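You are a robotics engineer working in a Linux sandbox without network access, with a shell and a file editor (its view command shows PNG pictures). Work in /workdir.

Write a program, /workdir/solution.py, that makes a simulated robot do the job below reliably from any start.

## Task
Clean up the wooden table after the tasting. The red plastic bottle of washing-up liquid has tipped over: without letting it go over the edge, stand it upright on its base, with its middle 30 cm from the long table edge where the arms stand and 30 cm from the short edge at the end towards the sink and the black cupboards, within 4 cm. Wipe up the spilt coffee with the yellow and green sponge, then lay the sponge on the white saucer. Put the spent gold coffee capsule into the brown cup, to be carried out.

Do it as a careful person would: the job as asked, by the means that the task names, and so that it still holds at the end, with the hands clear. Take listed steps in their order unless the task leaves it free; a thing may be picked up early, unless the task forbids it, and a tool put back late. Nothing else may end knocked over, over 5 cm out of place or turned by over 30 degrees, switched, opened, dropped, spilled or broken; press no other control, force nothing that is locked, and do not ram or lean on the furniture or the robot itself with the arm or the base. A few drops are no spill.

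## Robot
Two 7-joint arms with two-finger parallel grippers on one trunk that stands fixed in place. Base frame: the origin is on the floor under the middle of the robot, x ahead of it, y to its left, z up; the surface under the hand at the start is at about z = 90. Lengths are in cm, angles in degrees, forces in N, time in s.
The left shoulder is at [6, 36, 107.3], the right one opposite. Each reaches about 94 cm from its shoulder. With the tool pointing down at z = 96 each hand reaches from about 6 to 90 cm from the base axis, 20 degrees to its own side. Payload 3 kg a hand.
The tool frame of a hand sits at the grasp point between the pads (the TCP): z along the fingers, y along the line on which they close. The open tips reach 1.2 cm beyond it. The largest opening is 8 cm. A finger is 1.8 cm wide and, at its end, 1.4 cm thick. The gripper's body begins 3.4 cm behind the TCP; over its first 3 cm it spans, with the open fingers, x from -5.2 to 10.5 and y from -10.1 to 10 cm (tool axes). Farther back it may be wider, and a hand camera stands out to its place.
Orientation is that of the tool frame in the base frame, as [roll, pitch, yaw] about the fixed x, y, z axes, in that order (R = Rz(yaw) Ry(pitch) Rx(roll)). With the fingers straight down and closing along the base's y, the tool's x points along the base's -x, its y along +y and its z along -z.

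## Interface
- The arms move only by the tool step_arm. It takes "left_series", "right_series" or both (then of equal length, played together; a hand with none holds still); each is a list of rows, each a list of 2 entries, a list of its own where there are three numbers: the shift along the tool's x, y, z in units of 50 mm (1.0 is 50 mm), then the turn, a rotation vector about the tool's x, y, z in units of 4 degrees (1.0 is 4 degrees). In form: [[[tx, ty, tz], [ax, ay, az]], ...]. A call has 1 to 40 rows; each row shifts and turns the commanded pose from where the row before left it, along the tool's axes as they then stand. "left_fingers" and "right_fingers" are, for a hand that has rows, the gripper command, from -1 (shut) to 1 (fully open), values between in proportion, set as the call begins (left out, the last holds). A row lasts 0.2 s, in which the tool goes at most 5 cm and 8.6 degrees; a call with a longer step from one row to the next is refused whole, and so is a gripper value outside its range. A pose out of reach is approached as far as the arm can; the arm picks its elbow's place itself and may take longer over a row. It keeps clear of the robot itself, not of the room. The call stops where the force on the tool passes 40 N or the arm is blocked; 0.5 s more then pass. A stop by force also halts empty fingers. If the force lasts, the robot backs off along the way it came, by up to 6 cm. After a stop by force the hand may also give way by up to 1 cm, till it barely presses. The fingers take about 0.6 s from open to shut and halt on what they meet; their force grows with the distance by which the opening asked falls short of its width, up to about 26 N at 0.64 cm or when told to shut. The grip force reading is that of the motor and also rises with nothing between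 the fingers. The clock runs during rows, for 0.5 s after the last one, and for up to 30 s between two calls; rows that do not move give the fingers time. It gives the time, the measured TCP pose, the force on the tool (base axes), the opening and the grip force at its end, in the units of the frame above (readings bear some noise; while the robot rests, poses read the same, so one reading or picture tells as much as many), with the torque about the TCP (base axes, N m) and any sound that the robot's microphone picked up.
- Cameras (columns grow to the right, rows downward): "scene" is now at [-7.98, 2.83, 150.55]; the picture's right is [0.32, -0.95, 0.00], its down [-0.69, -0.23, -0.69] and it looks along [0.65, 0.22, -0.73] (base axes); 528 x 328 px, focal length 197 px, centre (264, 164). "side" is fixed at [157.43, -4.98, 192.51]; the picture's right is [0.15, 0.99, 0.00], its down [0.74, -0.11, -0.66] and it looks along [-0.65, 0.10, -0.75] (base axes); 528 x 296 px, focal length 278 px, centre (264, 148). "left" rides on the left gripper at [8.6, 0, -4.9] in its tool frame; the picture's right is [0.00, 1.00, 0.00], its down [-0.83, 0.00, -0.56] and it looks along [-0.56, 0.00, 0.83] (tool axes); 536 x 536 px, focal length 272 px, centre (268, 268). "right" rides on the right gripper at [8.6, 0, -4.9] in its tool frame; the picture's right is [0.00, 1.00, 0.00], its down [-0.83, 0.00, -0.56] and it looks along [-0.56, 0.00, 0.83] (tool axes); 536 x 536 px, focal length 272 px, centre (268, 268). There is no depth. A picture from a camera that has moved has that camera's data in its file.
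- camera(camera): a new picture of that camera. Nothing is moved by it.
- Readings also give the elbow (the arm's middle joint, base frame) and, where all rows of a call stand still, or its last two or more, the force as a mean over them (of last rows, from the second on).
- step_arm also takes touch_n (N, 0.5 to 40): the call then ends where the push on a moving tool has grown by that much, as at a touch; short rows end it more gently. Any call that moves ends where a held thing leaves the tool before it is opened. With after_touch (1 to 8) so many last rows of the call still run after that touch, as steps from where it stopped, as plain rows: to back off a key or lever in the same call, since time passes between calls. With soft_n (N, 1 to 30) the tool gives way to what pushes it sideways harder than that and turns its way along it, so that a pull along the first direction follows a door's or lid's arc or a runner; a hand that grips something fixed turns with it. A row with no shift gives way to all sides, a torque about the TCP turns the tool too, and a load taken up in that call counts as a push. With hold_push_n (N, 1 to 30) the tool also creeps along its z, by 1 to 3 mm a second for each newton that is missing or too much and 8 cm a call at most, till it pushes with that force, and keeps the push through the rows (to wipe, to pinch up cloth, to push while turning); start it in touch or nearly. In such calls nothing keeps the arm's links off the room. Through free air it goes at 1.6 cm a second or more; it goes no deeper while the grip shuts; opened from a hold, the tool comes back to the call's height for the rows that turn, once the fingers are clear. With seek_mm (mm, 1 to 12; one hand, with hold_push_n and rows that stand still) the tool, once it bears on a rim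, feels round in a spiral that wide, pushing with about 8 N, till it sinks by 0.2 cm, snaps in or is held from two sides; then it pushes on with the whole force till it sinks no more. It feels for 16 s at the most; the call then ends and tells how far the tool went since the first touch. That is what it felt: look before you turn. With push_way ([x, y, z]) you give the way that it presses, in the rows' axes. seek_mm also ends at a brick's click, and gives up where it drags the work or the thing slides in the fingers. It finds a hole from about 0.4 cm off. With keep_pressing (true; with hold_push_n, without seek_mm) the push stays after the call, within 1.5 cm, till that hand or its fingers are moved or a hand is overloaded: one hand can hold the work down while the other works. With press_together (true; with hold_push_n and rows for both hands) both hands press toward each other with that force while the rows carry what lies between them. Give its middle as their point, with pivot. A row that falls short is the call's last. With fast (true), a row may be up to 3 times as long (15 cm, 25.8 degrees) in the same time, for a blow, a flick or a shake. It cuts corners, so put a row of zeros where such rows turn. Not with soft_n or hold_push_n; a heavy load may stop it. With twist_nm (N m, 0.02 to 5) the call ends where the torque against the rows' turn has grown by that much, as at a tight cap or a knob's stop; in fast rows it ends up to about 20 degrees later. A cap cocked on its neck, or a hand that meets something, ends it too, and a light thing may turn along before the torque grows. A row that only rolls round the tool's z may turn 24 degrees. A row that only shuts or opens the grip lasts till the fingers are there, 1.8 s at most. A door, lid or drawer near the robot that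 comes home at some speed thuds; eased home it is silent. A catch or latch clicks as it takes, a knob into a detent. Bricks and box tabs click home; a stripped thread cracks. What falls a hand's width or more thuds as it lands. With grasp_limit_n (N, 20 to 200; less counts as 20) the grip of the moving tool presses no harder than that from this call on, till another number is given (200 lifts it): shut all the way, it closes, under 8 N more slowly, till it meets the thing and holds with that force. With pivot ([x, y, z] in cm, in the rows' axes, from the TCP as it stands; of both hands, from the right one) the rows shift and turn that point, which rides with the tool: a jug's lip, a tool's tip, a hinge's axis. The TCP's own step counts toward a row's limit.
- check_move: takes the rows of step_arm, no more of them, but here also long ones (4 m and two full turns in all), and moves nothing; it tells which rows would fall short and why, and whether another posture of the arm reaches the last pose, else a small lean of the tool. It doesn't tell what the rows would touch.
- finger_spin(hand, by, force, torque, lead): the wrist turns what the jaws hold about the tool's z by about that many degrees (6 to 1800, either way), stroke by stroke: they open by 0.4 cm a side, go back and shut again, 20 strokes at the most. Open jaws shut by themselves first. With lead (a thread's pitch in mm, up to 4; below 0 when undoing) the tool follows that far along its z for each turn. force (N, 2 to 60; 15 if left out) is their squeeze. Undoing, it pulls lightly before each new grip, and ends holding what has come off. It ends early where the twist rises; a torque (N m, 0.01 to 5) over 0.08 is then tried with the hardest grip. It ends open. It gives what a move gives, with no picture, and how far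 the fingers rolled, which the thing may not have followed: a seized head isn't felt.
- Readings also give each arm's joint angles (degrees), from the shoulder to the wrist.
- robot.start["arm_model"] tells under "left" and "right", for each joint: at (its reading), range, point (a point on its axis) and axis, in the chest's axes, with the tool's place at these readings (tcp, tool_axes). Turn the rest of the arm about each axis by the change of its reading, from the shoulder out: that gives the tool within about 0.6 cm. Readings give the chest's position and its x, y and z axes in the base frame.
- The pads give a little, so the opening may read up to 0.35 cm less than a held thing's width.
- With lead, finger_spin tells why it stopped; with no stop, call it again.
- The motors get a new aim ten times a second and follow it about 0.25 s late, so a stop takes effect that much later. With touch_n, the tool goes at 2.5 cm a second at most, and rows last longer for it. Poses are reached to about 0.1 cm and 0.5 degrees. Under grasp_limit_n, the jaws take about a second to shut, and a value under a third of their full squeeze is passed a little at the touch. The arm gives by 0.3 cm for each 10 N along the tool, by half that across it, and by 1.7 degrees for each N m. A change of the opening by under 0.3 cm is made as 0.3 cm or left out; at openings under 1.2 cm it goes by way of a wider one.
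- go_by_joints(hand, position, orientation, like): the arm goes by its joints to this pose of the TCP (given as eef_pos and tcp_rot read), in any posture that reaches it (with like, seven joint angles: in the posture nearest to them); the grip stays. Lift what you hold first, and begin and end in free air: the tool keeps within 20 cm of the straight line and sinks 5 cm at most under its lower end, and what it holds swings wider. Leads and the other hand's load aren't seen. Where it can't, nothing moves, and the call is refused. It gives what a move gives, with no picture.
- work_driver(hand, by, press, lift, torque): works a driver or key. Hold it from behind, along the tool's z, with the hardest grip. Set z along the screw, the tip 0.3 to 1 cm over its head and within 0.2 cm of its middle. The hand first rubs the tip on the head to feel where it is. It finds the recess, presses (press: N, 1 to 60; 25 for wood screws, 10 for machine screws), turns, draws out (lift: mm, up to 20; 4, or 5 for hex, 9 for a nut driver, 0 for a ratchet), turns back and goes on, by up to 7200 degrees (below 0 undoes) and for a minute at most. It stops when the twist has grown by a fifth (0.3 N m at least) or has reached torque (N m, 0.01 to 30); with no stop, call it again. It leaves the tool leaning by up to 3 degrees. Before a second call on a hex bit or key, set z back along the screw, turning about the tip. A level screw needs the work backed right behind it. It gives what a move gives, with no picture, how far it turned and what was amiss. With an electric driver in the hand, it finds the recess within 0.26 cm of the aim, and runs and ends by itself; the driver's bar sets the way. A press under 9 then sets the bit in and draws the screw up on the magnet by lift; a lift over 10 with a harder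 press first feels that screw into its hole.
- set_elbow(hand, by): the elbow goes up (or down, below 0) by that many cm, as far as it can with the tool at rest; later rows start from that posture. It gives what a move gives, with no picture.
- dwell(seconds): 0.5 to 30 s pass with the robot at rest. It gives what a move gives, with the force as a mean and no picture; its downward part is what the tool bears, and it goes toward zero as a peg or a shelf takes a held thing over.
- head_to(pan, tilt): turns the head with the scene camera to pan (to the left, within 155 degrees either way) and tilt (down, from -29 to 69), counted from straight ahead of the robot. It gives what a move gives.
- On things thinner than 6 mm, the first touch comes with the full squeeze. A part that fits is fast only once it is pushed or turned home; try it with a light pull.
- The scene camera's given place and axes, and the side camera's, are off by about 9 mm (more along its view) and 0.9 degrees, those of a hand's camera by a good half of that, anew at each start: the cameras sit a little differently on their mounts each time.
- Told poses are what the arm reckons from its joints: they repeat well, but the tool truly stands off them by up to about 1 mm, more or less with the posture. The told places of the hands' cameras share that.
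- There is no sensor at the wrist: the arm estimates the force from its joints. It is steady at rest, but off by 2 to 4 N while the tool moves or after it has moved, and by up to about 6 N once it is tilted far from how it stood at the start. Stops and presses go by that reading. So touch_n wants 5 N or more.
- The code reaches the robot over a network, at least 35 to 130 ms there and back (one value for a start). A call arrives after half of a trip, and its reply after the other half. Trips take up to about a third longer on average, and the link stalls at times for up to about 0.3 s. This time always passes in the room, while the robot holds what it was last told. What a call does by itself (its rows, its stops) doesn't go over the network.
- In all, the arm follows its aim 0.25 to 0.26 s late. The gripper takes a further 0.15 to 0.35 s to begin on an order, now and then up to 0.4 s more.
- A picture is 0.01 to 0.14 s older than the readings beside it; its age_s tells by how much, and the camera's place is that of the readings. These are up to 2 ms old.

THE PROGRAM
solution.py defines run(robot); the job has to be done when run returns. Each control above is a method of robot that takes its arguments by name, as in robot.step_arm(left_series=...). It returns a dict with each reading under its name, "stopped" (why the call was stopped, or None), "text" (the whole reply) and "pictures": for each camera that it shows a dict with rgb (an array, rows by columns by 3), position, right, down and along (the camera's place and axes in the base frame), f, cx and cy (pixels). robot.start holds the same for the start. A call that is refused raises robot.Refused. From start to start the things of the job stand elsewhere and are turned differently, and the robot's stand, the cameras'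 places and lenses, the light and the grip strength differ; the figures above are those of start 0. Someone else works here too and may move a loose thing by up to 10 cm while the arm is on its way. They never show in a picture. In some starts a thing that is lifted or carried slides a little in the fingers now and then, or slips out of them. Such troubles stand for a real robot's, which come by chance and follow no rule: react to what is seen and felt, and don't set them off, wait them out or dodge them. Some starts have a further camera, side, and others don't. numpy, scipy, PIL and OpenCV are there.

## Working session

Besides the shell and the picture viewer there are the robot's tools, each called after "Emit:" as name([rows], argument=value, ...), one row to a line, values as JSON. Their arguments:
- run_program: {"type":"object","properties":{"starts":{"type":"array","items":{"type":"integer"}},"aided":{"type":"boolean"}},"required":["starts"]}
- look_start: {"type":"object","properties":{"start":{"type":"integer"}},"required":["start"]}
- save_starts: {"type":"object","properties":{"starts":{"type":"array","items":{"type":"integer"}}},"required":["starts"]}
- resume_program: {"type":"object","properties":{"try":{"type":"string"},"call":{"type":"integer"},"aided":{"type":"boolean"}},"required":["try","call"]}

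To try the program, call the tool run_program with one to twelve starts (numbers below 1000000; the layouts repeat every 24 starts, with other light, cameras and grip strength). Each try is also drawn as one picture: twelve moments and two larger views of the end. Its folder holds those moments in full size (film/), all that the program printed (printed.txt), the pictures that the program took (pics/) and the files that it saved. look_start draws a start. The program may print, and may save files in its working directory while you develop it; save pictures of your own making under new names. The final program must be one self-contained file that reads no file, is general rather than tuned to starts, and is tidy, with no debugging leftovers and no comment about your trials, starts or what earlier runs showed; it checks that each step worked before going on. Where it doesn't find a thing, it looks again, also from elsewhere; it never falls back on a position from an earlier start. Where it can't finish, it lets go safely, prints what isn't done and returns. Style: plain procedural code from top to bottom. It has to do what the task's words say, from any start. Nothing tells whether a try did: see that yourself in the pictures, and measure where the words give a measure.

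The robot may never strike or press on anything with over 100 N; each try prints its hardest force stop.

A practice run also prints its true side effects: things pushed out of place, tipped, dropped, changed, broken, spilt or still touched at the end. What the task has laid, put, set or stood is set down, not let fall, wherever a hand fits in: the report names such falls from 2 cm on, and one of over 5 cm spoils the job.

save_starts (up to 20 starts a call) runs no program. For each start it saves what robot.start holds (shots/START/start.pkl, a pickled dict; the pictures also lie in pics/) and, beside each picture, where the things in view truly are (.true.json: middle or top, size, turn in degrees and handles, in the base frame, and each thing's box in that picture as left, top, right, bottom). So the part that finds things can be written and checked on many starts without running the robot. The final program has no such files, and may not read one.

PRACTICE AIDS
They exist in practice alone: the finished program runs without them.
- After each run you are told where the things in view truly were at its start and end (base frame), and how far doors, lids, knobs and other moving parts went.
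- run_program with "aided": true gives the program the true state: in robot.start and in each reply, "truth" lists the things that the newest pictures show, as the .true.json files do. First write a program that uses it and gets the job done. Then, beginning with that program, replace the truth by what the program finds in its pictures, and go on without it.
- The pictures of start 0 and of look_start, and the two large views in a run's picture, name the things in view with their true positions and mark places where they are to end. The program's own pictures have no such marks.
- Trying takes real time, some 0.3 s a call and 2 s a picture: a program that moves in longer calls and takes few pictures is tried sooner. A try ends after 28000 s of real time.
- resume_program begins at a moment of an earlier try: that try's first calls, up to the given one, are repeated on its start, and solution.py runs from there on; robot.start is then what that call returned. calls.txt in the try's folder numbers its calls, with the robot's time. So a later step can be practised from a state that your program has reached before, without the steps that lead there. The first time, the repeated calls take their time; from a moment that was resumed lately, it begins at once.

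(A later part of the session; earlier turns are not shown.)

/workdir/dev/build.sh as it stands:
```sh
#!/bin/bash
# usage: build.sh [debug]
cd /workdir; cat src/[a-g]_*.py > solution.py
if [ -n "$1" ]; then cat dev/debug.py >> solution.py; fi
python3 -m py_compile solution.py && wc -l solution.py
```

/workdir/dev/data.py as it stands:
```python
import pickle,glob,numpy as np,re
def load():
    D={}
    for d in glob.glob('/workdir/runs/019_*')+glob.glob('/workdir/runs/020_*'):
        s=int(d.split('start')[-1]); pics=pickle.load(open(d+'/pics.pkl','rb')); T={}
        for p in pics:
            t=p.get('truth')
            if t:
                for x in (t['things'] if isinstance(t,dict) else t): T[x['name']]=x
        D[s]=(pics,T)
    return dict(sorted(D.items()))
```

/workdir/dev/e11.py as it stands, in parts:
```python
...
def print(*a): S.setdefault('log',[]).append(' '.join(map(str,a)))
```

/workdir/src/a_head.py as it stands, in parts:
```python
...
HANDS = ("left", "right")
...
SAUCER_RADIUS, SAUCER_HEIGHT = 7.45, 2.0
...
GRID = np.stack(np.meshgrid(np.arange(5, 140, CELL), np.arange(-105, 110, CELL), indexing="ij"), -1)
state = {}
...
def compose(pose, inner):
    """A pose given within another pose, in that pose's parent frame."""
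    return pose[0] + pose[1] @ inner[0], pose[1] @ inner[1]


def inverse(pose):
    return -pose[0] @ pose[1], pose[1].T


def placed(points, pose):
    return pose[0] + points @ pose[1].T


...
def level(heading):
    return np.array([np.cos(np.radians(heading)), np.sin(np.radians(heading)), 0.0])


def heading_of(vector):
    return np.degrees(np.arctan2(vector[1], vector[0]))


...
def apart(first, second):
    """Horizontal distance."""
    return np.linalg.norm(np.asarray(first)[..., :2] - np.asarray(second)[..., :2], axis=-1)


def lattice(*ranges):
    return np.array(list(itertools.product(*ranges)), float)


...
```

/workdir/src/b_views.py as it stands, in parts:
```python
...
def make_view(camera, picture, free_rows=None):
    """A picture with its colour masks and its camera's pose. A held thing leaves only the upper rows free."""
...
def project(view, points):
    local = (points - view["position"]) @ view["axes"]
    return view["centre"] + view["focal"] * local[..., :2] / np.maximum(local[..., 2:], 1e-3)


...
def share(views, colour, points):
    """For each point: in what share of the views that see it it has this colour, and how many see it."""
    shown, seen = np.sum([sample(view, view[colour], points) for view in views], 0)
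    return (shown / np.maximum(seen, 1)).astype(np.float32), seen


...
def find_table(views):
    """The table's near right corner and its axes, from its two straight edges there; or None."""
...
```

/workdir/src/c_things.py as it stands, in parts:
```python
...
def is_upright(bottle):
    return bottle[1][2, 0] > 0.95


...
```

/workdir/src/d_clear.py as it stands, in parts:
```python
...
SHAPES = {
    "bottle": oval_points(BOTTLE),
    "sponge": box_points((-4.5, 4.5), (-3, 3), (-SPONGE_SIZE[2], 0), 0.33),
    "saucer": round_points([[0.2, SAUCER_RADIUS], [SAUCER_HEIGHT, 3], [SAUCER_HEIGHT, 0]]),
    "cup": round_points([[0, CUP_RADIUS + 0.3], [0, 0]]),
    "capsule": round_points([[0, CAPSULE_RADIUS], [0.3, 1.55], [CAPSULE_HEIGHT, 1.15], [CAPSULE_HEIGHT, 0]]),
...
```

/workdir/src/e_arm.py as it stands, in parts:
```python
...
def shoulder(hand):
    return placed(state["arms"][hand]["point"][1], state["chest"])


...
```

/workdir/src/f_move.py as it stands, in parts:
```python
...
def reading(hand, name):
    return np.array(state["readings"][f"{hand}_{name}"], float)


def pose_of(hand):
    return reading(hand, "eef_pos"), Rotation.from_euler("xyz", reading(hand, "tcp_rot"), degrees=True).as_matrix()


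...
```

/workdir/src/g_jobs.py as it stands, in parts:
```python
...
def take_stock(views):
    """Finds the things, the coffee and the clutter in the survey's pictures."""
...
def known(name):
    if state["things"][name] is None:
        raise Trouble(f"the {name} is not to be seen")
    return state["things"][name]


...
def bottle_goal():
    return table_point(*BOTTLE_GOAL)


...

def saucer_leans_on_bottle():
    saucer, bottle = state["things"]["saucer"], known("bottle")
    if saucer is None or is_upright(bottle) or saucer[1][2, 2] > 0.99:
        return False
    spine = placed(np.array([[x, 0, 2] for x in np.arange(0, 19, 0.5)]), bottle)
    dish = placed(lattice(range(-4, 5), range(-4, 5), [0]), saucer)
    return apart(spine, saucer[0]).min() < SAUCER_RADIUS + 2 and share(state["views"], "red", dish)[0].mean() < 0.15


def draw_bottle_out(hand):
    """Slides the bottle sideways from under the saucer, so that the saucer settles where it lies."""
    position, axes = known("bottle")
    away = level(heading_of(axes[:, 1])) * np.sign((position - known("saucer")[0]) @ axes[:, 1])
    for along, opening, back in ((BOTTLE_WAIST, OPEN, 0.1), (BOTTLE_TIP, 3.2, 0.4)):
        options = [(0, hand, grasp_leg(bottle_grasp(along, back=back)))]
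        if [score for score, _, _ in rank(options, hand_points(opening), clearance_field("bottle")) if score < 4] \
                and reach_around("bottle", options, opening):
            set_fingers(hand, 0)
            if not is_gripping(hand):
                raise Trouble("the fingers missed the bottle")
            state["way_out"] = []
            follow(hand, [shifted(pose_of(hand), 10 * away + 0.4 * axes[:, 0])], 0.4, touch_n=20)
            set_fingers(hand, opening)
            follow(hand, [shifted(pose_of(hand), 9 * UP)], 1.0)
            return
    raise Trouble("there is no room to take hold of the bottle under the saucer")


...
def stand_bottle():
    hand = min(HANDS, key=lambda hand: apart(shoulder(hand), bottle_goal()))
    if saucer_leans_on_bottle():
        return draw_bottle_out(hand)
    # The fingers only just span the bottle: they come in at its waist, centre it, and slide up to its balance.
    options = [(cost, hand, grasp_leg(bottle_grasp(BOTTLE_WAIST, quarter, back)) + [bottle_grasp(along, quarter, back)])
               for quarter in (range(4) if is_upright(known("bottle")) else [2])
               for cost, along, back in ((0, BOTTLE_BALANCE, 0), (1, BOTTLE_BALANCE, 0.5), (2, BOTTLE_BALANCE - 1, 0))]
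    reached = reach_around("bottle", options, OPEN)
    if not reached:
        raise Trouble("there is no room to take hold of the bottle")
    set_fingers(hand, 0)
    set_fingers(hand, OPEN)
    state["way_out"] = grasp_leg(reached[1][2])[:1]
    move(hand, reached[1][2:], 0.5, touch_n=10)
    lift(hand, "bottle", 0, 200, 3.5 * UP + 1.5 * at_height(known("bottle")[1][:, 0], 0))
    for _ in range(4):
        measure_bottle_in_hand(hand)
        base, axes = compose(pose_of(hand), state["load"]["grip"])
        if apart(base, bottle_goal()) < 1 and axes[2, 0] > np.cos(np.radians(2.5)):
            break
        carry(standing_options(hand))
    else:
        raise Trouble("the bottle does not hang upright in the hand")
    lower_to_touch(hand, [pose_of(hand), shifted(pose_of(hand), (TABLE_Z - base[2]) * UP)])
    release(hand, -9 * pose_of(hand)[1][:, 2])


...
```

```bash
cd /workdir && cat > dev/t12.py <<'EOF'
import sys,time,glob; sys.path.insert(0,'dev')
from data import *
exec(''.join(open(f).read() for f in sorted(glob.glob('src/[a-g]_*.py'))))
np.set_printoptions(precision=2,suppress=True,linewidth=250)
D=load(); M=pickle.load(open('dev/mounts.pkl','rb'))
for s in sorted(D,key=lambda s:s%24):
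    pics,T=D[s]
    if s%24 not in (3,12,14,17,19): continue
    state.clear(); state.update(mounts=M[s],spill=np.zeros(GRID.shape[:2],bool),load=None)
    V=[make_view(p['cam'],p) for p in pics]; state['table']=find_table(V[3:7])
    take_stock(V[3:7]+V[1:3])
    sa,bo=state['things']['saucer'],state['things']['bottle']
    print('L',s%24,s,'saucer',sa[0],sa[1][:,2],'bottle',bo[0],bo[1][:,0],bo[1][:,2])
    print('   ',T['saucer'],[v for k,v in T.items() if 'bottle' in k or 'liquid' in k])
    spine = placed(np.array([[x, 0, 0] for x in np.arange(0, 22, 0.5)]), bo)
    i=apart(spine,sa[0]).argmin(); print('   nearest',apart(spine,sa[0]).min(),spine[i],'toward',sa[1][:,2]@level(heading_of(spine[i]-sa[0])))
    dish = placed(lattice(range(-4, 5), range(-4, 5), [0]), sa)
    print('   red',share(state["views"], "red", dish)[0].mean())
    body=placed(SHAPES['bottle'][::20],bo); loc=(body-sa[0])@sa[1]; ins=np.hypot(loc[:,0],loc[:,1])<6.5
    print('   over',ins.sum(), loc[ins,2].mean() if ins.any() else None,  loc[ins,2].max() if ins.any() else None)
    ims=[]
    for v in V[3:7]:
        c=project(v,sa[0]).astype(int)
        if 0<c[0]<536 and 0<c[1]<400:
            im=np.pad(v['rgb'],((90,90),(90,90),(0,0)))[c[1]:c[1]+180,c[0]:c[0]+180]; ims.append(cv2.resize(im,None,fx=2,fy=2))
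    cv2.imwrite(f'/tmp/s{s%24}.png',np.hstack((ims+ims+ims)[:3])[...,::-1])
cv2.imwrite('dev/m.png',np.vstack([cv2.imread(f'/tmp/s{k}.png') for k in (3,12,14,17,19)]))
EOF
python3 dev/t12.py
```

```text
L 3 27 saucer [56.72 22.45 92.57] [0.15 0.24 0.96] bottle [42.76 22.5  92.59] [ 0.91 -0.42 -0.  ] [ 0. -0.  1.]
    {'name': 'saucer', 'centre': [57.3, 22.8, 93.5], 'size': [15.0, 14.8, 2.0], 'yaw': -3.0, 'tilt': 160, 'foot_top_z': [88.9, 98.0]} [{'name': 'washing-up liquid', 'centre': [52.8, 17.9, 92.5], 'size': [7.8, 5.0, 22.5], 'yaw': -115.0, 'tilt': 90, 'foot_top_z': [90.0, 95.0]}]
   nearest 5.860797046189549 [54.09 17.21 92.55] toward -0.28016986191023197
   red 0.0
   over 183 -1.4232998528152545 0.7833847601761629
L 12 36 saucer [57.38  8.72 93.08] [-0.33  0.18  0.93] bottle [37.06 10.32 92.58] [1.   0.06 0.01] [-0.01 -0.    1.  ]
    {'name': 'saucer', 'centre': [57.6, 8.5, 92.1], 'size': [15.0, 14.8, 2.0], 'yaw': -117.0, 'tilt': 22, 'foot_top_z': [88.4, 95.8]} [{'name': 'washing-up liquid', 'centre': [47.9, 11.0, 92.5], 'size': [7.8, 5.0, 22.5], 'yaw': -86.0, 'tilt': 90, 'foot_top_z': [89.8, 95.2]}]
   nearest 2.884231452162084 [57.02 11.58 92.72] toward 0.21633097807465138
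   red 0.12345679
   over 335 0.8074085989538163 4.8200740143562095
L 14 38 saucer [55.53 -3.59 92.42] [0.06 0.35 0.94] bottle [42.81 -7.97 92.49] [ 1.   -0.09 -0.  ] [ 0. -0.  1.]
    {'name': 'saucer', 'centre': [55.7, -3.2, 93.6], 'size': [15.0, 14.8, 2.0], 'yaw': 138.0, 'tilt': 159, 'foot_top_z': [89.2, 97.9]} [{'name': 'washing-up liquid', 'centre': [53.6, -9.1, 92.5], 'size': [7.8, 5.0, 22.5], 'yaw': -96.0, 'tilt': 90, 'foot_top_z': [89.8, 95.2]}]
   nearest 5.562428393771087 [55.25 -9.15 92.47] toward -0.3514776718656734
   red 0.0
   over 201 -1.4766432837462427 0.6877444358111169
L 17 17 saucer [52.36 -1.69 92.79] [-0.21  0.01  0.98] bottle [35.64 -1.49 92.49] [1.   0.01 0.1 ] [-0.1 -0.   1. ]
    {'name': 'saucer', 'centre': [52.5, -1.9, 91.7], 'size': [15.0, 14.8, 2.0], 'yaw': -153.0, 'tilt': 14, 'foot_top_z': [88.2, 95.3]} [{'name': 'washing-up liquid', 'centre': [46.6, -1.7, 93.5], 'size': [7.8, 5.0, 22.5], 'yaw': -90.0, 'tilt': 85, 'foot_top_z': [89.8, 97.1]}]
   nearest 0.41624934924125184 [52.56 -1.33 94.13] toward -0.08959746491079658
   red 0.3734568
   over 460 1.305294379904262 4.601542944956398
L 19 19 saucer [54.93  5.56 92.48] [0.26 0.2  0.94] bottle [36.12  6.37 92.53] [ 0.95 -0.31  0.  ] [-0.  0.  1.]
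    {'name': 'saucer', 'centre': [55.2, 5.7, 93.5], 'size': [15.0, 14.8, 2.0], 'yaw': -44.0, 'tilt': 160, 'foot_top_z': [89.6, 97.4]} [{'name': 'washing-up liquid', 'centre': [46.6, 2.9, 92.5], 'size': [7.8, 5.0, 22.5], 'yaw': -108.0, 'tilt': 90, 'foot_top_z': [90.0, 95.0]}]
   nearest 5.001473778669276 [53.25  0.85 92.54] toward -0.2737125179021732
   red 0.0
   over 310 -1.311595764374306 0.6860136877494084
```

View /workdir/dev/m.png

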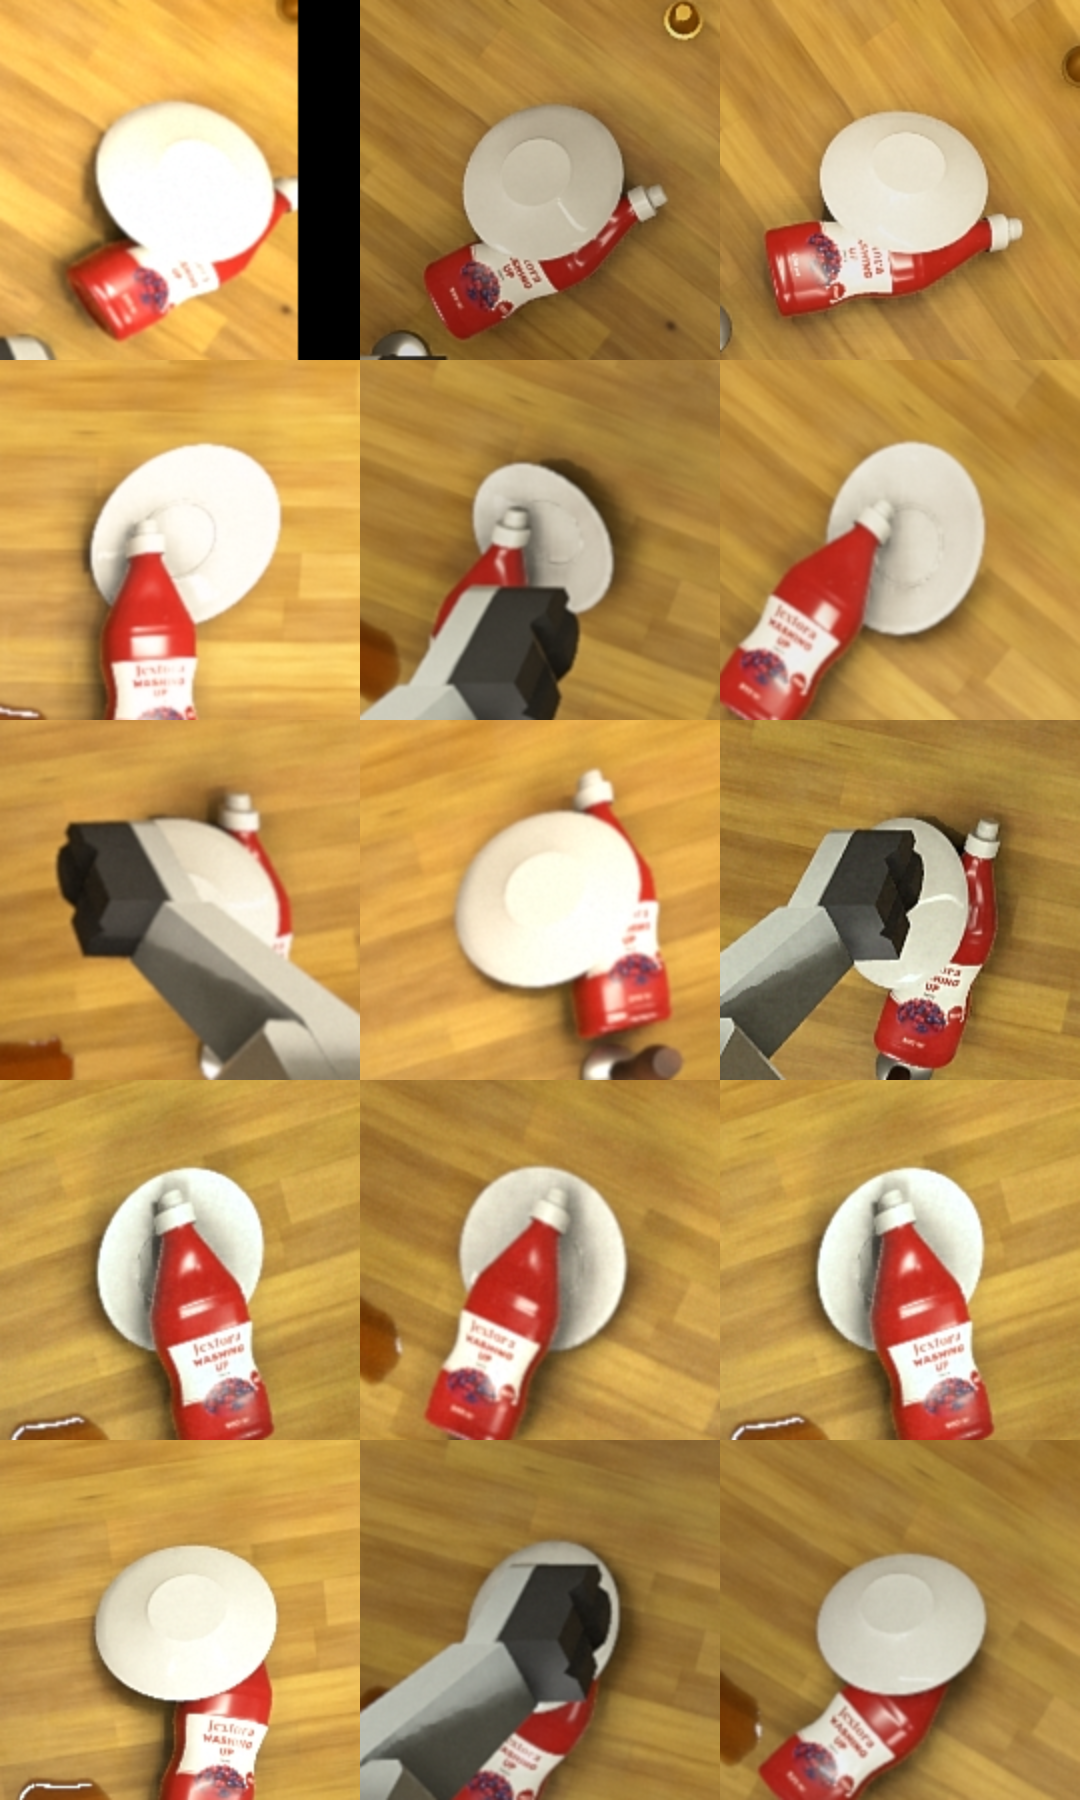

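```bash
cd /workdir && python3 - <<'EOF'
import re
p='src/g_jobs.py'; s=open(p).read()
old=s[s.index('def saucer_leans_on_bottle'):s.index('def draw_bottle_out')]
new='''def saucer_leans_on_bottle():
    """Whether a part of the lying bottle is under the tilted saucer."""
    saucer, bottle = state["things"]["saucer"], known("bottle")
    if saucer is None or is_upright(bottle) or saucer[1][2, 2] > 0.99:
        return False
    body = placed(SHAPES["bottle"], compose(inverse(saucer), bottle))
    heights = body[apart(body, np.zeros(2)) < SAUCER_RADIUS, 2]
    return len(heights) > 0 and heights.mean() < -0.4


'''
s=s.replace(old,new)
s=s.replace('''    hand = min(HANDS, key=lambda hand: apart(shoulder(hand), bottle_goal()))
''','''    hand = "right"  # the bottle's place is at that arm's end of the table
''')
open(p,'w').write(s)
EOF
cat > dev/debug.py <<'EOF'


# ================================================================ DEBUG
import pickle, time
np.set_printoptions(precision=1, suppress=True, linewidth=220)
_log = open("log.txt", "w")
_truth = {}
_pics = []
def _say(*a):
    print(*a, file=_log, flush=True)
def _desc(h):
    p, R = pose_of(h)
    return "%s %s p%.0f h%.0f w%.1f g%.1f F%s" % (h[0], p, np.degrees(np.arctan2(-R[2, 2], R[2, 0])), heading_of(R[:, 0] + R[:, 2]), reading(h, "grip_width"), reading(h, "finger_force"), reading(h, "force"))
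_command = command
_n = [0]
def command(name, **k):
    _n[0] += 1
    try:
        r = _command(name, **k)
    except Exception as e:
        _say(_n[0], name, "REFUSED", str(e)[:300]); raise
    t = r.get("truth")
    if t:
        for x in (t["things"] if isinstance(t, dict) else t): _truth[x["name"]] = x
    h = k.get("hand") or k.get("camera") or ("left" if "left_series" in k else "right")
    if name == "camera":
        pic = dict(r["pictures"][h]); pic["rgb"] = np.asarray(pic["rgb"]); pic["cam"] = h; pic["call"] = _n[0]; pic["truth"] = dict(_truth)
        _pics.append(pic); _say(_n[0], "camera", h, "pic", len(_pics) - 1)
    elif name == "check_move":
        _say(_n[0], name, r["text"][:200].replace("\n", " ") if "fall short" in r["text"] else "ok")
    else:
        extra = {a: (len(b) if "series" in a else b) for a, b in k.items() if a not in ("hand", "position", "orientation", "like", "push_way")}
        _say(_n[0], "t%.0f" % r["clock"], name, extra, _desc(h), "STOP " + r["stopped"] if r.get("stopped") else "", [l for l in r["text"].split("\n") if "sound" in l or "heard" in l or "microphone" in l] or "")
    return r
def _wrap(name, show=lambda a, r: ""):
    f = globals()[name]
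    def g(*a, **k):
        _say("  >", name); t0 = time.process_time()
        try:
            r = f(*a, **k)
        except Trouble as e:
            _say("  ! ", name, e); raise
        _say("  <", name, "%.1fs" % (time.process_time() - t0), show(a, r))
        return r
    globals()[name] = g
def _things(*a):
    out = []
    for n, p in state["things"].items():
        out.append("%s %s" % (n, None if p is None else "%s x%s z%s" % (p[0], p[1][:, 0].round(2).tolist(), p[1][:, 2].round(2).tolist())))
    return "\n      ".join([""] + out + ["coffee %.1f in_cup %s goal %s" % (state["coffee"].sum() / 4, state["capsule_in_cup"], bottle_goal())] +
                           ["T %s %s yaw %s tilt %s" % (n, x["centre"], x.get("yaw"), x.get("tilt")) for n, x in _truth.items() if any(w in n for w in ("sauc", "cup", "spon", "caps", "wash"))])
_wrap("take_stock", _things)
_wrap("look_closer", lambda a, r: "%s %s shift %s" % (a[1], state["things"][a[1]][0], (r[-1][0] - a[2][-1][0]).round(2).tolist()))
_wrap("measure_bottle_in_hand", lambda a, r: "grip %s x%s base %s up%s" % (state["load"]["grip"][0], state["load"]["grip"][1][:, 0].round(2).tolist(), compose(pose_of(a[0]), state["load"]["grip"])[0], compose(pose_of(a[0]), state["load"]["grip"])[1][:, 0].round(3).tolist()))
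_wrap("wipe", lambda a, r: "coffee %.1f" % (state["coffee"].sum() / 4))
for _f in ("approach", "carry", "clear_away", "lower_to_touch", "release", "put_back", "draw_bottle_out"): _wrap(_f)
_run = run
def run(robot):
    try:
        _run(robot)
    finally:
        for p in _pics: p["rgb"] = cv2.imencode(".png", p["rgb"])[1]
        pickle.dump({"pics": _pics, "mounts": state["mounts"], "table": state["table"], "truth": _truth}, open("views.pkl", "wb"))
        print("clock %.0f calls %d" % (state["readings"]["clock"], _n[0]))
EOF
dev/build.sh debug
```

```text
1390 solution.py
```

Emit:
run_program(starts=[0], aided=true)

```text
start 0: the program ran to its end; ended at 1080 s after 494 calls; force stops 0; side effects: none; picture: runs/021_start0/film.png
truly, at the start (base frame, cm): washing-up liquid middle [49.9, 13.1, 92.5], turned -91.0 degrees; tasting table top [70.0, 22.5, 90.0], turned -90.0 degrees; sponge middle [29.1, 53.3, 91.6]; saucer middle [77.1, 35.9, 91.0], turned -175.0 degrees; coffee capsule middle [63.7, 10.3, 91.3], turned 37.0 degrees; coffee cup middle [98.1, 22.7, 92.9], turned 102.0 degrees; kitchen scale tare button middle [51.4, 57.5, 91.9], slid to -0.0 (shut 0.0, open 0.2); kitchen scale middle [60.0, 63.0, 90.9], turned -90.0 degrees; tamper middle [35.9, 13.0, 94.1], turned -90.0 degrees
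truly, at the end (base frame, cm): washing-up liquid middle [57.2, -2.3, 92.5], turned -11.0 degrees; tasting table top [70.0, 22.5, 90.0], turned -90.0 degrees; sponge middle [77.2, 36.3, 92.7]; saucer middle [77.0, 36.0, 91.0], turned -175.0 degrees; coffee capsule middle [69.8, 13.5, 91.3], turned -57.0 degrees; coffee cup middle [98.1, 22.7, 92.9], turned 102.0 degrees; kitchen scale tare button middle [51.4, 57.5, 91.9], slid to -0.0 (shut 0.0, open 0.2)
truly, parts that move: kitchen scale tare button slides from 0 (shut) to 2 (open) mm: -0 at the start, -0 to -0 on the way, -0 at the end
Looking again: the right hand did not arrive (stopped in row 15 (right hand): the force on the tool changed by as much as was asked; the commanded pose now lies on the row's line, as far along as the tool got).
Looking again: the bottle did not come to rest where it should.
Looking again: the bottle did not come to rest where it should.
Looking again: the bottle did not come to rest where it should.
Looking again: the bottle did not come to rest where it should.
Looking again: the left hand did not arrive (stopped in row 4 (left hand): the held thing left the tool; the commanded pose is now the measured one).
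Looking again: the cup is no longer where it was.
Looking again: the cup is no longer where it was.
Looking again: the capsule is not in the hand.
Looking again: the cup is no longer where it was.
Looking again: the cup is no longer where it was.
Looking again: the cup is no longer where it was.
Not done: the bottle does not stand on its place; the capsule is not in the cup.
clock 1080 calls 494
```

```bash
cd /workdir && ls runs/021_start0; cut -c1-260 runs/021_start0/log.txt | head -190
```

```text
calls.txt
film
film.png
log.txt
pics
printed.txt
solution.py
views.pkl
1 t6 go_by_joints {} r [ 28. -62. 128.] p80 h-49 w8.0 g0.0 F[-0.7  0.7 -0.4]  
2 t10 go_by_joints {} l [ 36.   42.5 134. ] p72 h12 w8.0 g0.0 F[ 0.1  0.8 -2.1]  
3 camera left pic 0
4 t12 go_by_joints {} l [ 54.   42.5 133.9] p56 h8 w8.0 g0.0 F[-0.8  2.1 -1.1]  
5 camera left pic 1
6 t15 go_by_joints {} l [ 79.7  42.5 134. ] p56 h5 w8.0 g0.1 F[-0.6  1.3 -1.1]  
7 camera left pic 2
8 t17 go_by_joints {} l [ 28.  62. 128.] p80 h50 w8.0 g0.1 F[ 0.1  1.2 -1.6]  
9 t21 go_by_joints {} r [ 35.9  -3.4 134. ] p72 h47 w8.0 g0.0 F[-2.1 -0.2 -0.8]  
10 camera right pic 3
11 t22 go_by_joints {} r [ 54.   -3.5 134. ] p56 h34 w8.0 g0.1 F[-2.1  0.8 -2.4]  
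12 camera right pic 4
13 t24 go_by_joints {} r [ 72.5  -3.5 134. ] p56 h26 w8.0 g0.1 F[-0.6 -0.4 -0.2]  
14 camera right pic 5
15 t27 go_by_joints {} r [ 27.9 -62.  128. ] p80 h-50 w8.0 g0.1 F[-1.1 -0.8 -0.6]  
  > take_stock
  < take_stock 0.8s 
      cup [97.7 24.1 95.9] x[1.0, 0.0, 0.0] z[0.0, 0.0, 1.0]
      saucer [77.  36.  92.2] x[1.0, 0.0, 0.04] z[-0.04, 0.01, 1.0]
      sponge [29.2 53.3 93.2] x[0.82, 0.58, 0.0] z[0.0, 0.0, 1.0]
      bottle [38.9 13.3 92.5] x[1.0, -0.02, -0.01] z[0.01, -0.0, 1.0]
      capsule [63.6 10.6 90. ] x[1.0, 0.0, 0.0] z[0.0, 0.0, 1.0]
      coffee 57.2 in_cup False goal [49.8 -7.8 90. ]
      T washing-up liquid [49.9, 13.1, 92.5] yaw -91.0 tilt 90
      T sponge [29.1, 53.3, 91.6] yaw None tilt None
      T saucer [77.1, 35.9, 91.0] yaw -175.0 tilt 0
      T coffee capsule [63.7, 10.3, 91.3] yaw 37.0 tilt 0
      T coffee cup [98.1, 22.7, 92.9] yaw 102.0 tilt 0
  > approach
16 t34 go_by_joints {} r [ 46.   13.2 128. ] p90 h-1 w8.0 g0.0 F[-0.8 -1.7 -0.7]  
17 check_move ok
18 t38 step_arm {'right_series': 22} r [ 46.1  13.2 101.4] p90 h-1 w8.0 g0.0 F[-0.3 -0.9  0.5]  
  < approach 0.2s 
  > look_closer
19 camera right pic 6
  < look_closer 0.0s bottle [39.1 13.2 92.5] shift [0.15, -0.09, -0.0]
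20 t43 step_arm {'right_series': 20, 'touch_n': 7} r [46.  13.1 92.6] p90 h-1 w8.0 g0.0 F[-0.1 -1.7  0.2]  
21 t45 step_arm {'right_series': 5, 'right_fingers': -1.0, 'grasp_limit_n': 200} r [46.1 13.1 92.6] p90 h-1 w7.0 g25.8 F[-0.2 -2.1  0.5]  
22 t48 step_arm {'right_series': 5, 'right_fingers': 1.0, 'grasp_limit_n': 200} r [46.1 13.1 92.6] p90 h-1 w8.0 g0.1 F[ 0.1 -1.5  0.3]  
23 t50 step_arm {'right_series': 7, 'touch_n': 10} r [49.2 13.  92.4] p90 h-1 w8.0 g0.0 F[-1.1 -0.2 -1.6]  
24 t51 step_arm {'right_series': 5, 'right_fingers': -1.0, 'grasp_limit_n': 200} r [49.2 13.  92.4] p90 h-1 w7.7 g26.0 F[-1.4 -0.6 -1.4]  
25 t53 step_arm {'right_series': 6} r [50.7 13.  95.9] p90 h-1 w7.7 g26.3 F[-1.4 -1.1 -5.9]  
  > measure_bottle_in_hand
26 camera right pic 7
  < measure_bottle_in_hand 0.2s grip [-8.5 -0.6  5.8] x[0.81, -0.01, -0.58] base [42.2 13.7 90.2] up[0.816, -0.003, 0.578]
  > carry
27 check_move ok
28 t63 step_arm {'right_series': 40} r [ 50.7  -0.3 100.7] p80 h162 w7.7 g26.0 F[-1.5 -1.3 -4.6]  
29 t68 step_arm {'right_series': 22} r [ 50.7  -7.5 103.2] p35 h90 w7.7 g25.5 F[-0.3 -1.1 -4.8]  
  < carry 0.4s 
  > measure_bottle_in_hand
30 camera right pic 8
  < measure_bottle_in_hand 0.1s grip [-8.7 -0.8  5.8] x[0.82, -0.01, -0.57] base [49.7 -7.8 92.7] up[-0.002, 0.007, 1.0]
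  > lower_to_touch
31 t71 step_arm {'right_series': 12, 'touch_n': 6} r [ 50.6  -7.5 100.2] p35 h90 w7.7 g25.3 F[-1.  -1.  -4.8] STOP stopped in row 11 (right hand): the force on the tool changed by as much as was asked; the commanded pose now lies on the row's line, as far alon
  < lower_to_touch 0.0s 
  > release
32 t72 step_arm {'right_series': 5, 'right_fingers': 1.0, 'grasp_limit_n': 200} r [ 50.5  -7.5 100.2] p35 h90 w8.0 g0.1 F[-1.1 -0.4 -0.5]  
33 t75 step_arm {'right_series': 10} r [ 50.6 -14.9 105.4] p35 h90 w8.0 g0.0 F[-0.6 -0.9 -1. ]  
  < release 0.0s 
  > clear_away
34 t80 step_arm {'right_series': 21} r [ 50.5 -14.8 128. ] p35 h90 w8.0 g0.1 F[ 0.8 -1.9 -1.2]  
35 t87 go_by_joints {} r [ 28. -62. 128.] p80 h-50 w8.0 g0.1 F[-1.7 -0.4  0. ]  
  < clear_away 0.2s 
36 t89 go_by_joints {} l [ 36.   45.2 134. ] p72 h17 w8.0 g0.1 F[-0.5  0.7 -1.2]  
37 camera left pic 9
38 t90 go_by_joints {} l [ 54.   45.3 134. ] p56 h11 w8.0 g0.0 F[ 0.7  1.  -2.1]  
39 camera left pic 10
40 t93 go_by_joints {} l [ 79.4  45.2 134. ] p56 h7 w8.0 g0.1 F[-1.1  1.4 -0.9]  
41 camera left pic 11
42 t96 go_by_joints {} l [ 27.9  62.  128. ] p80 h50 w8.0 g0.0 F[-0.7  1.3 -0.2]  
43 t99 go_by_joints {} r [ 36.   -0.7 134. ] p72 h50 w8.0 g0.1 F[-1.5 -0.3  0.2]  
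44 camera right pic 12
45 t100 go_by_joints {} r [ 54.   -0.8 134. ] p56 h36 w8.0 g0.1 F[-1.8 -1.1 -1.3]  
46 camera right pic 13
47 t102 go_by_joints {} r [ 71.1  -0.8 133.9] p56 h28 w8.0 g0.1 F[-2.4 -1.1 -1.3]  
48 camera right pic 14
49 t106 go_by_joints {} r [ 27.9 -62.  128. ] p80 h-50 w8.0 g0.0 F[-0.7  0.1 -0.3]  
  > take_stock
  < take_stock 0.7s 
      cup [97.8 24.1 95.9] x[1.0, 0.0, 0.0] z[0.0, 0.0, 1.0]
      saucer [77.  36.1 92.3] x[1.0, 0.0, 0.04] z[-0.04, 0.03, 1.0]
      sponge [29.2 53.3 93.2] x[0.82, 0.57, 0.0] z[0.0, 0.0, 1.0]
      bottle [ 50.6 -13.1  92.5] x[0.04, 1.0, 0.01] z[-0.0, -0.01, 1.0]
      capsule [63.6 10.6 90. ] x[1.0, 0.0, 0.0] z[0.0, 0.0, 1.0]
      coffee 55.8 in_cup False goal [49.8 -7.8 90. ]
      T washing-up liquid [51.0, -2.1, 92.5] yaw -2.0 tilt 90
      T sponge [29.1, 53.3, 91.6] yaw None tilt None
      T saucer [77.1, 35.9, 91.0] yaw -175.0 tilt 0
      T coffee capsule [63.7, 10.3, 91.3] yaw 37.0 tilt 0
      T coffee cup [98.1, 22.7, 92.9] yaw 102.0 tilt 0
  > approach
50 t114 go_by_joints {} r [ 50.9  -6.2 128. ] p90 h88 w8.0 g0.0 F[-2.8 -0.8 -0.8]  
51 check_move ok
52 t119 step_arm {'right_series': 22} r [ 50.9  -6.1 101.6] p90 h87 w8.0 g0.1 F[-1.1 -0.9  0.1]  
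  < approach 0.2s 
  > look_closer
53 camera right pic 15
  < look_closer 0.0s bottle [ 50.6 -13.1  92.5] shift [0.04, -0.0, -0.0]
54 t123 step_arm {'right_series': 20, 'touch_n': 7} r [50.9 -6.2 96. ] p90 h88 w8.0 g0.0 F[-1.6 -2.2  2. ] STOP stopped in row 15 (right hand): the force on the tool changed by as much as was asked; the commanded pose now lies on the row's line, as far along a
  > clear_away
55 t125 step_arm {'right_series': 6} r [ 50.9  -6.2 101.5] p90 h88 w8.0 g0.1 F[-1.1 -0.6 -0.3]  
56 t130 step_arm {'right_series': 21} r [ 50.8  -6.3 128.1] p89 h88 w8.0 g0.0 F[-0.1 -1.6 -2.1]  
57 t138 go_by_joints {} r [ 28. -62. 128.] p80 h-50 w8.0 g0.1 F[-0.8  0.8 -1.4]  
  < clear_away 0.3s 
58 t140 go_by_joints {} l [ 41.   35.2 134. ] p72 h-1 w8.0 g0.0 F[-0.2  1.1 -1.2]  
59 camera left pic 16
60 t142 go_by_joints {} l [ 59.   35.3 133.9] p56 h-1 w8.0 g0.1 F[-0.9  2.2 -1.7]  
61 camera left pic 17
62 t144 go_by_joints {} l [ 80.   35.2 134. ] p56 h-0 w8.0 g0.1 F[ 0.1  1.2 -1.7]  
63 camera left pic 18
64 t147 go_by_joints {} l [ 28.  62. 128.] p80 h49 w8.0 g0.0 F[-0.3  1.4 -1.2]  
65 t150 go_by_joints {} r [ 41.    9.3 134. ] p72 h52 w8.0 g0.0 F[-1.5 -1.1 -1.2]  
66 camera right pic 19
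67 t152 go_by_joints {} r [ 59.    9.2 134.1] p56 h40 w8.0 g0.1 F[-1.6 -1.2 -1.8]  
68 camera right pic 20
69 t153 go_by_joints {} r [ 64.5   9.3 134. ] p56 h37 w8.0 g0.0 F[-1.1  0.6 -0.8]  
70 camera right pic 21
71 t156 go_by_joints {} r [ 28. -62. 128.] p80 h-50 w8.0 g0.1 F[ 0.  -1.3 -0.1]  
  > take_stock
  < take_stock 0.8s 
      cup [97.8 24.1 95.9] x[1.0, 0.0, 0.0] z[0.0, 0.0, 1.0]
      saucer [77.  36.  92.2] x[1.0, -0.0, 0.06] z[-0.06, -0.0, 1.0]
      sponge [29.2 53.2 93.2] x[0.83, 0.56, 0.0] z[0.0, 0.0, 1.0]
      bottle [ 54.9 -13.4  92.4] x[0.19, 0.98, -0.01] z[0.0, 0.01, 1.0]
      capsule [63.6 10.8 90. ] x[1.0, 0.0, 0.0] z[0.0, 0.0, 1.0]
      coffee 56.5 in_cup False goal [49.8 -7.8 90. ]
      T washing-up liquid [57.0, -2.3, 92.5] yaw -11.0 tilt 90
      T sponge [29.1, 53.3, 91.6] yaw None tilt None
      T saucer [77.1, 35.9, 91.0] yaw -175.0 tilt 0
      T coffee capsule [63.7, 10.3, 91.3] yaw 37.0 tilt 0
      T coffee cup [98.1, 22.7, 92.9] yaw 102.0 tilt 0
  > approach
72 t165 go_by_joints {} r [ 56.3  -6.3 128. ] p91 h79 w8.0 g0.1 F[-0.8 -0.9 -1. ]  
73 check_move ok
74 t170 step_arm {'right_series': 22} r [ 56.3  -6.4 101.3] p91 h79 w8.0 g0.1 F[-1.3  0.2 -1.6]  
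  < approach 0.2s 
  > look_closer
75 camera right pic 22
  < look_closer 0.0s bottle [ 55.  -13.2  92.4] shift [-0.06, 0.2, -0.0]
76 t175 step_arm {'right_series': 20, 'touch_n': 7} r [56.2 -6.4 92.4] p91 h80 w8.0 g0.0 F[-1.4 -0.7 -1.1]  
77 t177 step_arm {'right_series': 5, 'right_fingers': -1.0, 'grasp_limit_n': 200} r [56.2 -6.4 92.4] p91 h80 w7.1 g26.1 F[-1.3 -0.4 -1.2]  
78 t179 step_arm {'right_series': 5, 'right_fingers': 1.0, 'grasp_limit_n': 200} r [56.2 -6.4 92.4] p91 h80 w8.0 g0.0 F[-1.4 -0.4 -1.1]  
79 t181 step_arm {'right_series': 7, 'touch_n': 10} r [56.8 -3.2 92.3] p91 h79 w8.0 g0.0 F[-1.7 -0.8 -0.4]  
80 t183 step_arm {'right_series': 5, 'right_fingers': -1.0, 'grasp_limit_n': 200} r [56.9 -3.2 92.3] p91 h79 w7.7 g26.1 F[-1.3  0.3  0.6]  
81 t185 step_arm {'right_series': 6} r [57.1 -1.8 95.8] p91 h80 w7.7 g26.2 F[-1.3  0.2 -5. ]  
  > measure_bottle_in_hand
82 camera right pic 23
  < measure_bottle_in_hand 0.2s grip [-9.2  0.3  6.9] x[0.81, -0.03, -0.59] base [ 55.7 -11.   89.1] up[0.121, 0.81, 0.574]
  > carry
83 check_move ok
84 t191 step_arm {'right_series': 22} r [ 49.8  -7.8 104.5] p36 h90 w7.7 g26.3 F[-0.1 -0.6 -6.1]  
  < carry 0.4s 
  > measure_bottle_in_hand
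85 camera right pic 24
  < measure_bottle_in_hand 0.1s grip [-9.3  0.9  6.7] x[0.8, -0.03, -0.6] base [50.3 -7.9 93.1] up[-0.003, -0.01, 1.0]
  > lower_to_touch
86 t194 step_arm {'right_series': 13, 'touch_n': 6} r [49.8 -7.8 99.9] p36 h90 w7.7 g26.0 F[-0.8 -0.6 -5.6]  
  !  lower_to_touch the bottle did not come to rest where it should
  > clear_away
87 t196 step_arm {'right_series': 5} r [ 49.8  -7.9 104.5] p36 h90 w7.7 g26.6 F[-1.  -0.3 -7.2]  
  > put_back
  > carry
88 check_move ok
89 t201 step_arm {'right_series': 22} r [56.9 -3.2 95.7] p91 h79 w7.7 g25.4 F[-0.2  1.4 -5.9]  
  < carry 0.4s 
90 t204 step_arm {'right_series': 15, 'touch_n': 6} r [57.  -3.  92.3] p91 h79 w7.7 g26.2 F[-1.2 -0.5 -5.8] STOP stopped in row 11 (right hand): the force on the tool changed by as much as was asked; the commanded pose now lies on the row's line, as far along 
  > release
91 t206 step_arm {'right_series': 5, 'right_fingers': 1.0, 'grasp_limit_n': 200} r [56.9 -3.1 92.3] p91 h79 w8.0 g0.0 F[-1.5 -0.6 -1.5]  
92 t208 step_arm {'right_series': 9} r [ 56.8  -3.  101.2] p91 h79 w8.0 g0.1 F[-0.6 -0.8 -2.6]  
  < release 0.0s 
  < put_back 0.4s 
93 t213 step_arm {'right_series': 21} r [ 56.9  -2.9 128.1] p91 h79 w8.0 g0.1 F[-1.7  1.1 -0.6]  
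94 t221 go_by_joints {} r [ 28. -62. 128.] p80 h-50 w8.0 g0.1 F[-0.9  0.7  0.1]  
  < clear_away 0.6s 
95 t222 go_by_joints {} l [ 33.1  55.2 134. ] p72 h36 w8.0 g0.0 F[-0.6  0.3 -1.4]  
96 camera left pic 25
97 t224 go_by_joints {} l [ 51.   55.2 134. ] p56 h23 w8.0 g0.0 F[-0.4  1.2 -0.6]  
98 camera left pic 26
99 t226 go_by_joints {} l [ 74.4  55.2 134. ] p56 h16 w8.0 g0.1 F[-1.2  2.  -2. ]  
100 camera left pic 27
101 t228 go_by_joints {} l [ 27.9  62.  128. ] p80 h50 w8.0 g0.0 F[-1.2  0.4 -1.5]  
102 t232 go_by_joints {} r [ 33.  -10.8 134. ] p72 h43 w8.0 g0.0 F[-0.2 -1.1 -0.9]  
103 camera right pic 28
104 t233 go_by_joints {} r [ 51.  -10.8 134. ] p56 h29 w8.0 g0.1 F[-1.3 -1.1  1. ]  
105 camera right pic 29
106 t235 go_by_joints {} r [ 72.3 -10.8 134. ] p56 h21 w8.0 g0.1 F[-1.8 -0.7 -0.4]  
107 camera right pic 30
108 t238 go_by_joints {} r [ 27.9 -62.  128. ] p80 h-50 w8.0 g0.1 F[ 0.1  0.7 -0.4]  
  > take_stock
```

View /workdir/runs/021_start0/film.png

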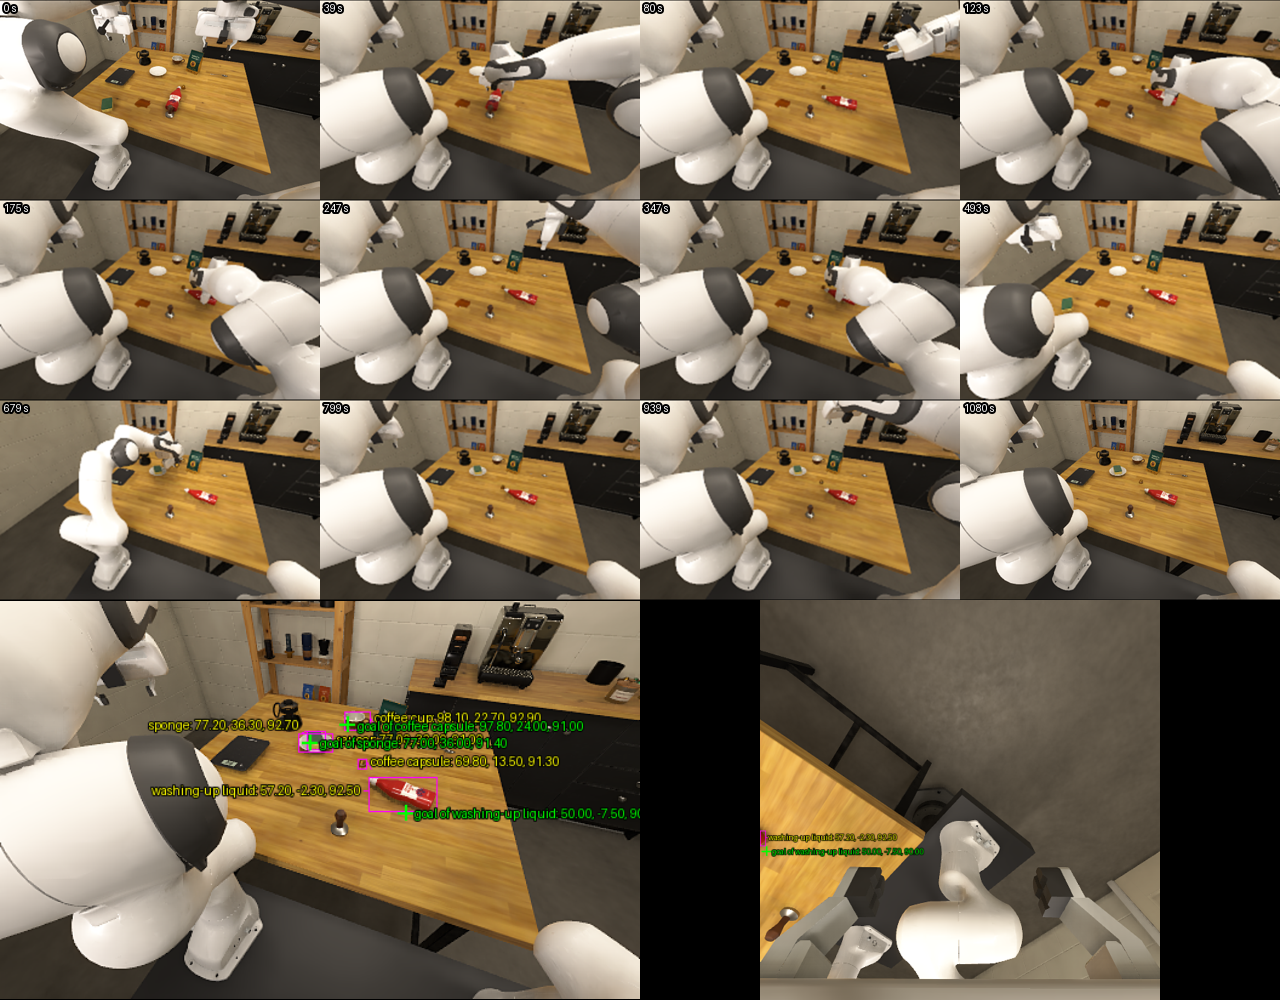

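```bash
cd /workdir && cat > dev/lib.py <<'EOF'
import sys,glob,pickle,time
exec(''.join(open(f).read() for f in sorted(glob.glob('/workdir/src/[a-g]_*.py'))))
np.set_printoptions(precision=2,suppress=True,linewidth=250)
def loadrun(r):
    d=pickle.load(open(glob.glob(f'/workdir/runs/{r}*/views.pkl')[0] if not r.startswith('/') else r,'rb'))
    for p in d['pics']: p['rgb']=cv2.imdecode(p['rgb'],1)
    state.update(mounts=d['mounts'],table=d['table'],load=None,spill=np.zeros(GRID.shape[:2],bool))
    return d['pics']
def montage(ims,cols,out='/workdir/dev/m.png',scale=1):
    ims=list(ims)
    while len(ims)%cols: ims.append(np.zeros_like(ims[0]))
    m=np.vstack([np.hstack(ims[i:i+cols]) for i in range(0,len(ims),cols)])
    cv2.imwrite(out,cv2.resize(m,None,fx=scale,fy=scale,interpolation=cv2.INTER_AREA)[...,::-1])
def toolpose(p):
    R=np.array([p['right'],p['down'],p['along']]).T
    C=np.array([[0,1,0],[-0.829,0,-0.559],[-0.559,0,0.829]]).T
    A=R@C.T
    return np.array(p['position'])-A@[8.6,0,-4.9],A
EOF
cat > dev/show.py <<'EOF'
# show.py run cols scale idx...
exec(open('/workdir/dev/lib.py').read())
P=loadrun(sys.argv[1]); ims=[]
for i in sys.argv[4:]:
    im=P[int(i)]['rgb'].copy(); cv2.putText(im,i,(5,25),0,0.8,(255,0,255),2); ims.append(im)
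montage(ims,int(sys.argv[2]),scale=float(sys.argv[3]))
EOF
python3 dev/show.py 021_start0 3 1 6 7 8; grep -n "spon\|wipe\|> carry" runs/021_start0/log.txt | grep -v "T sponge\|   sponge" | head -30
```

```text
46:  > carry
150:  > carry
163:  > carry
220:  > carry
233:  > carry
290:  > carry
303:  > carry
360:  > carry
373:  > carry
420:  < look_closer 0.0s sponge [28.8 53.1 93.2] shift [-0.43, -0.36, 0.0]
427:  > carry
475:  < look_closer 0.0s sponge [28.9 53.  93.2] shift [-0.38, -0.23, 0.0]
480:  > wipe
481:  > carry
491:  > carry
496:  < wipe 0.9s coffee 0.0
497:  > carry
556:  > carry
570:  > carry
624:  > carry
637:  > carry
690:  > carry
738:  > carry
751:  > carry
804:  > carry
817:  > carry
870:  > carry
883:  > carry
```

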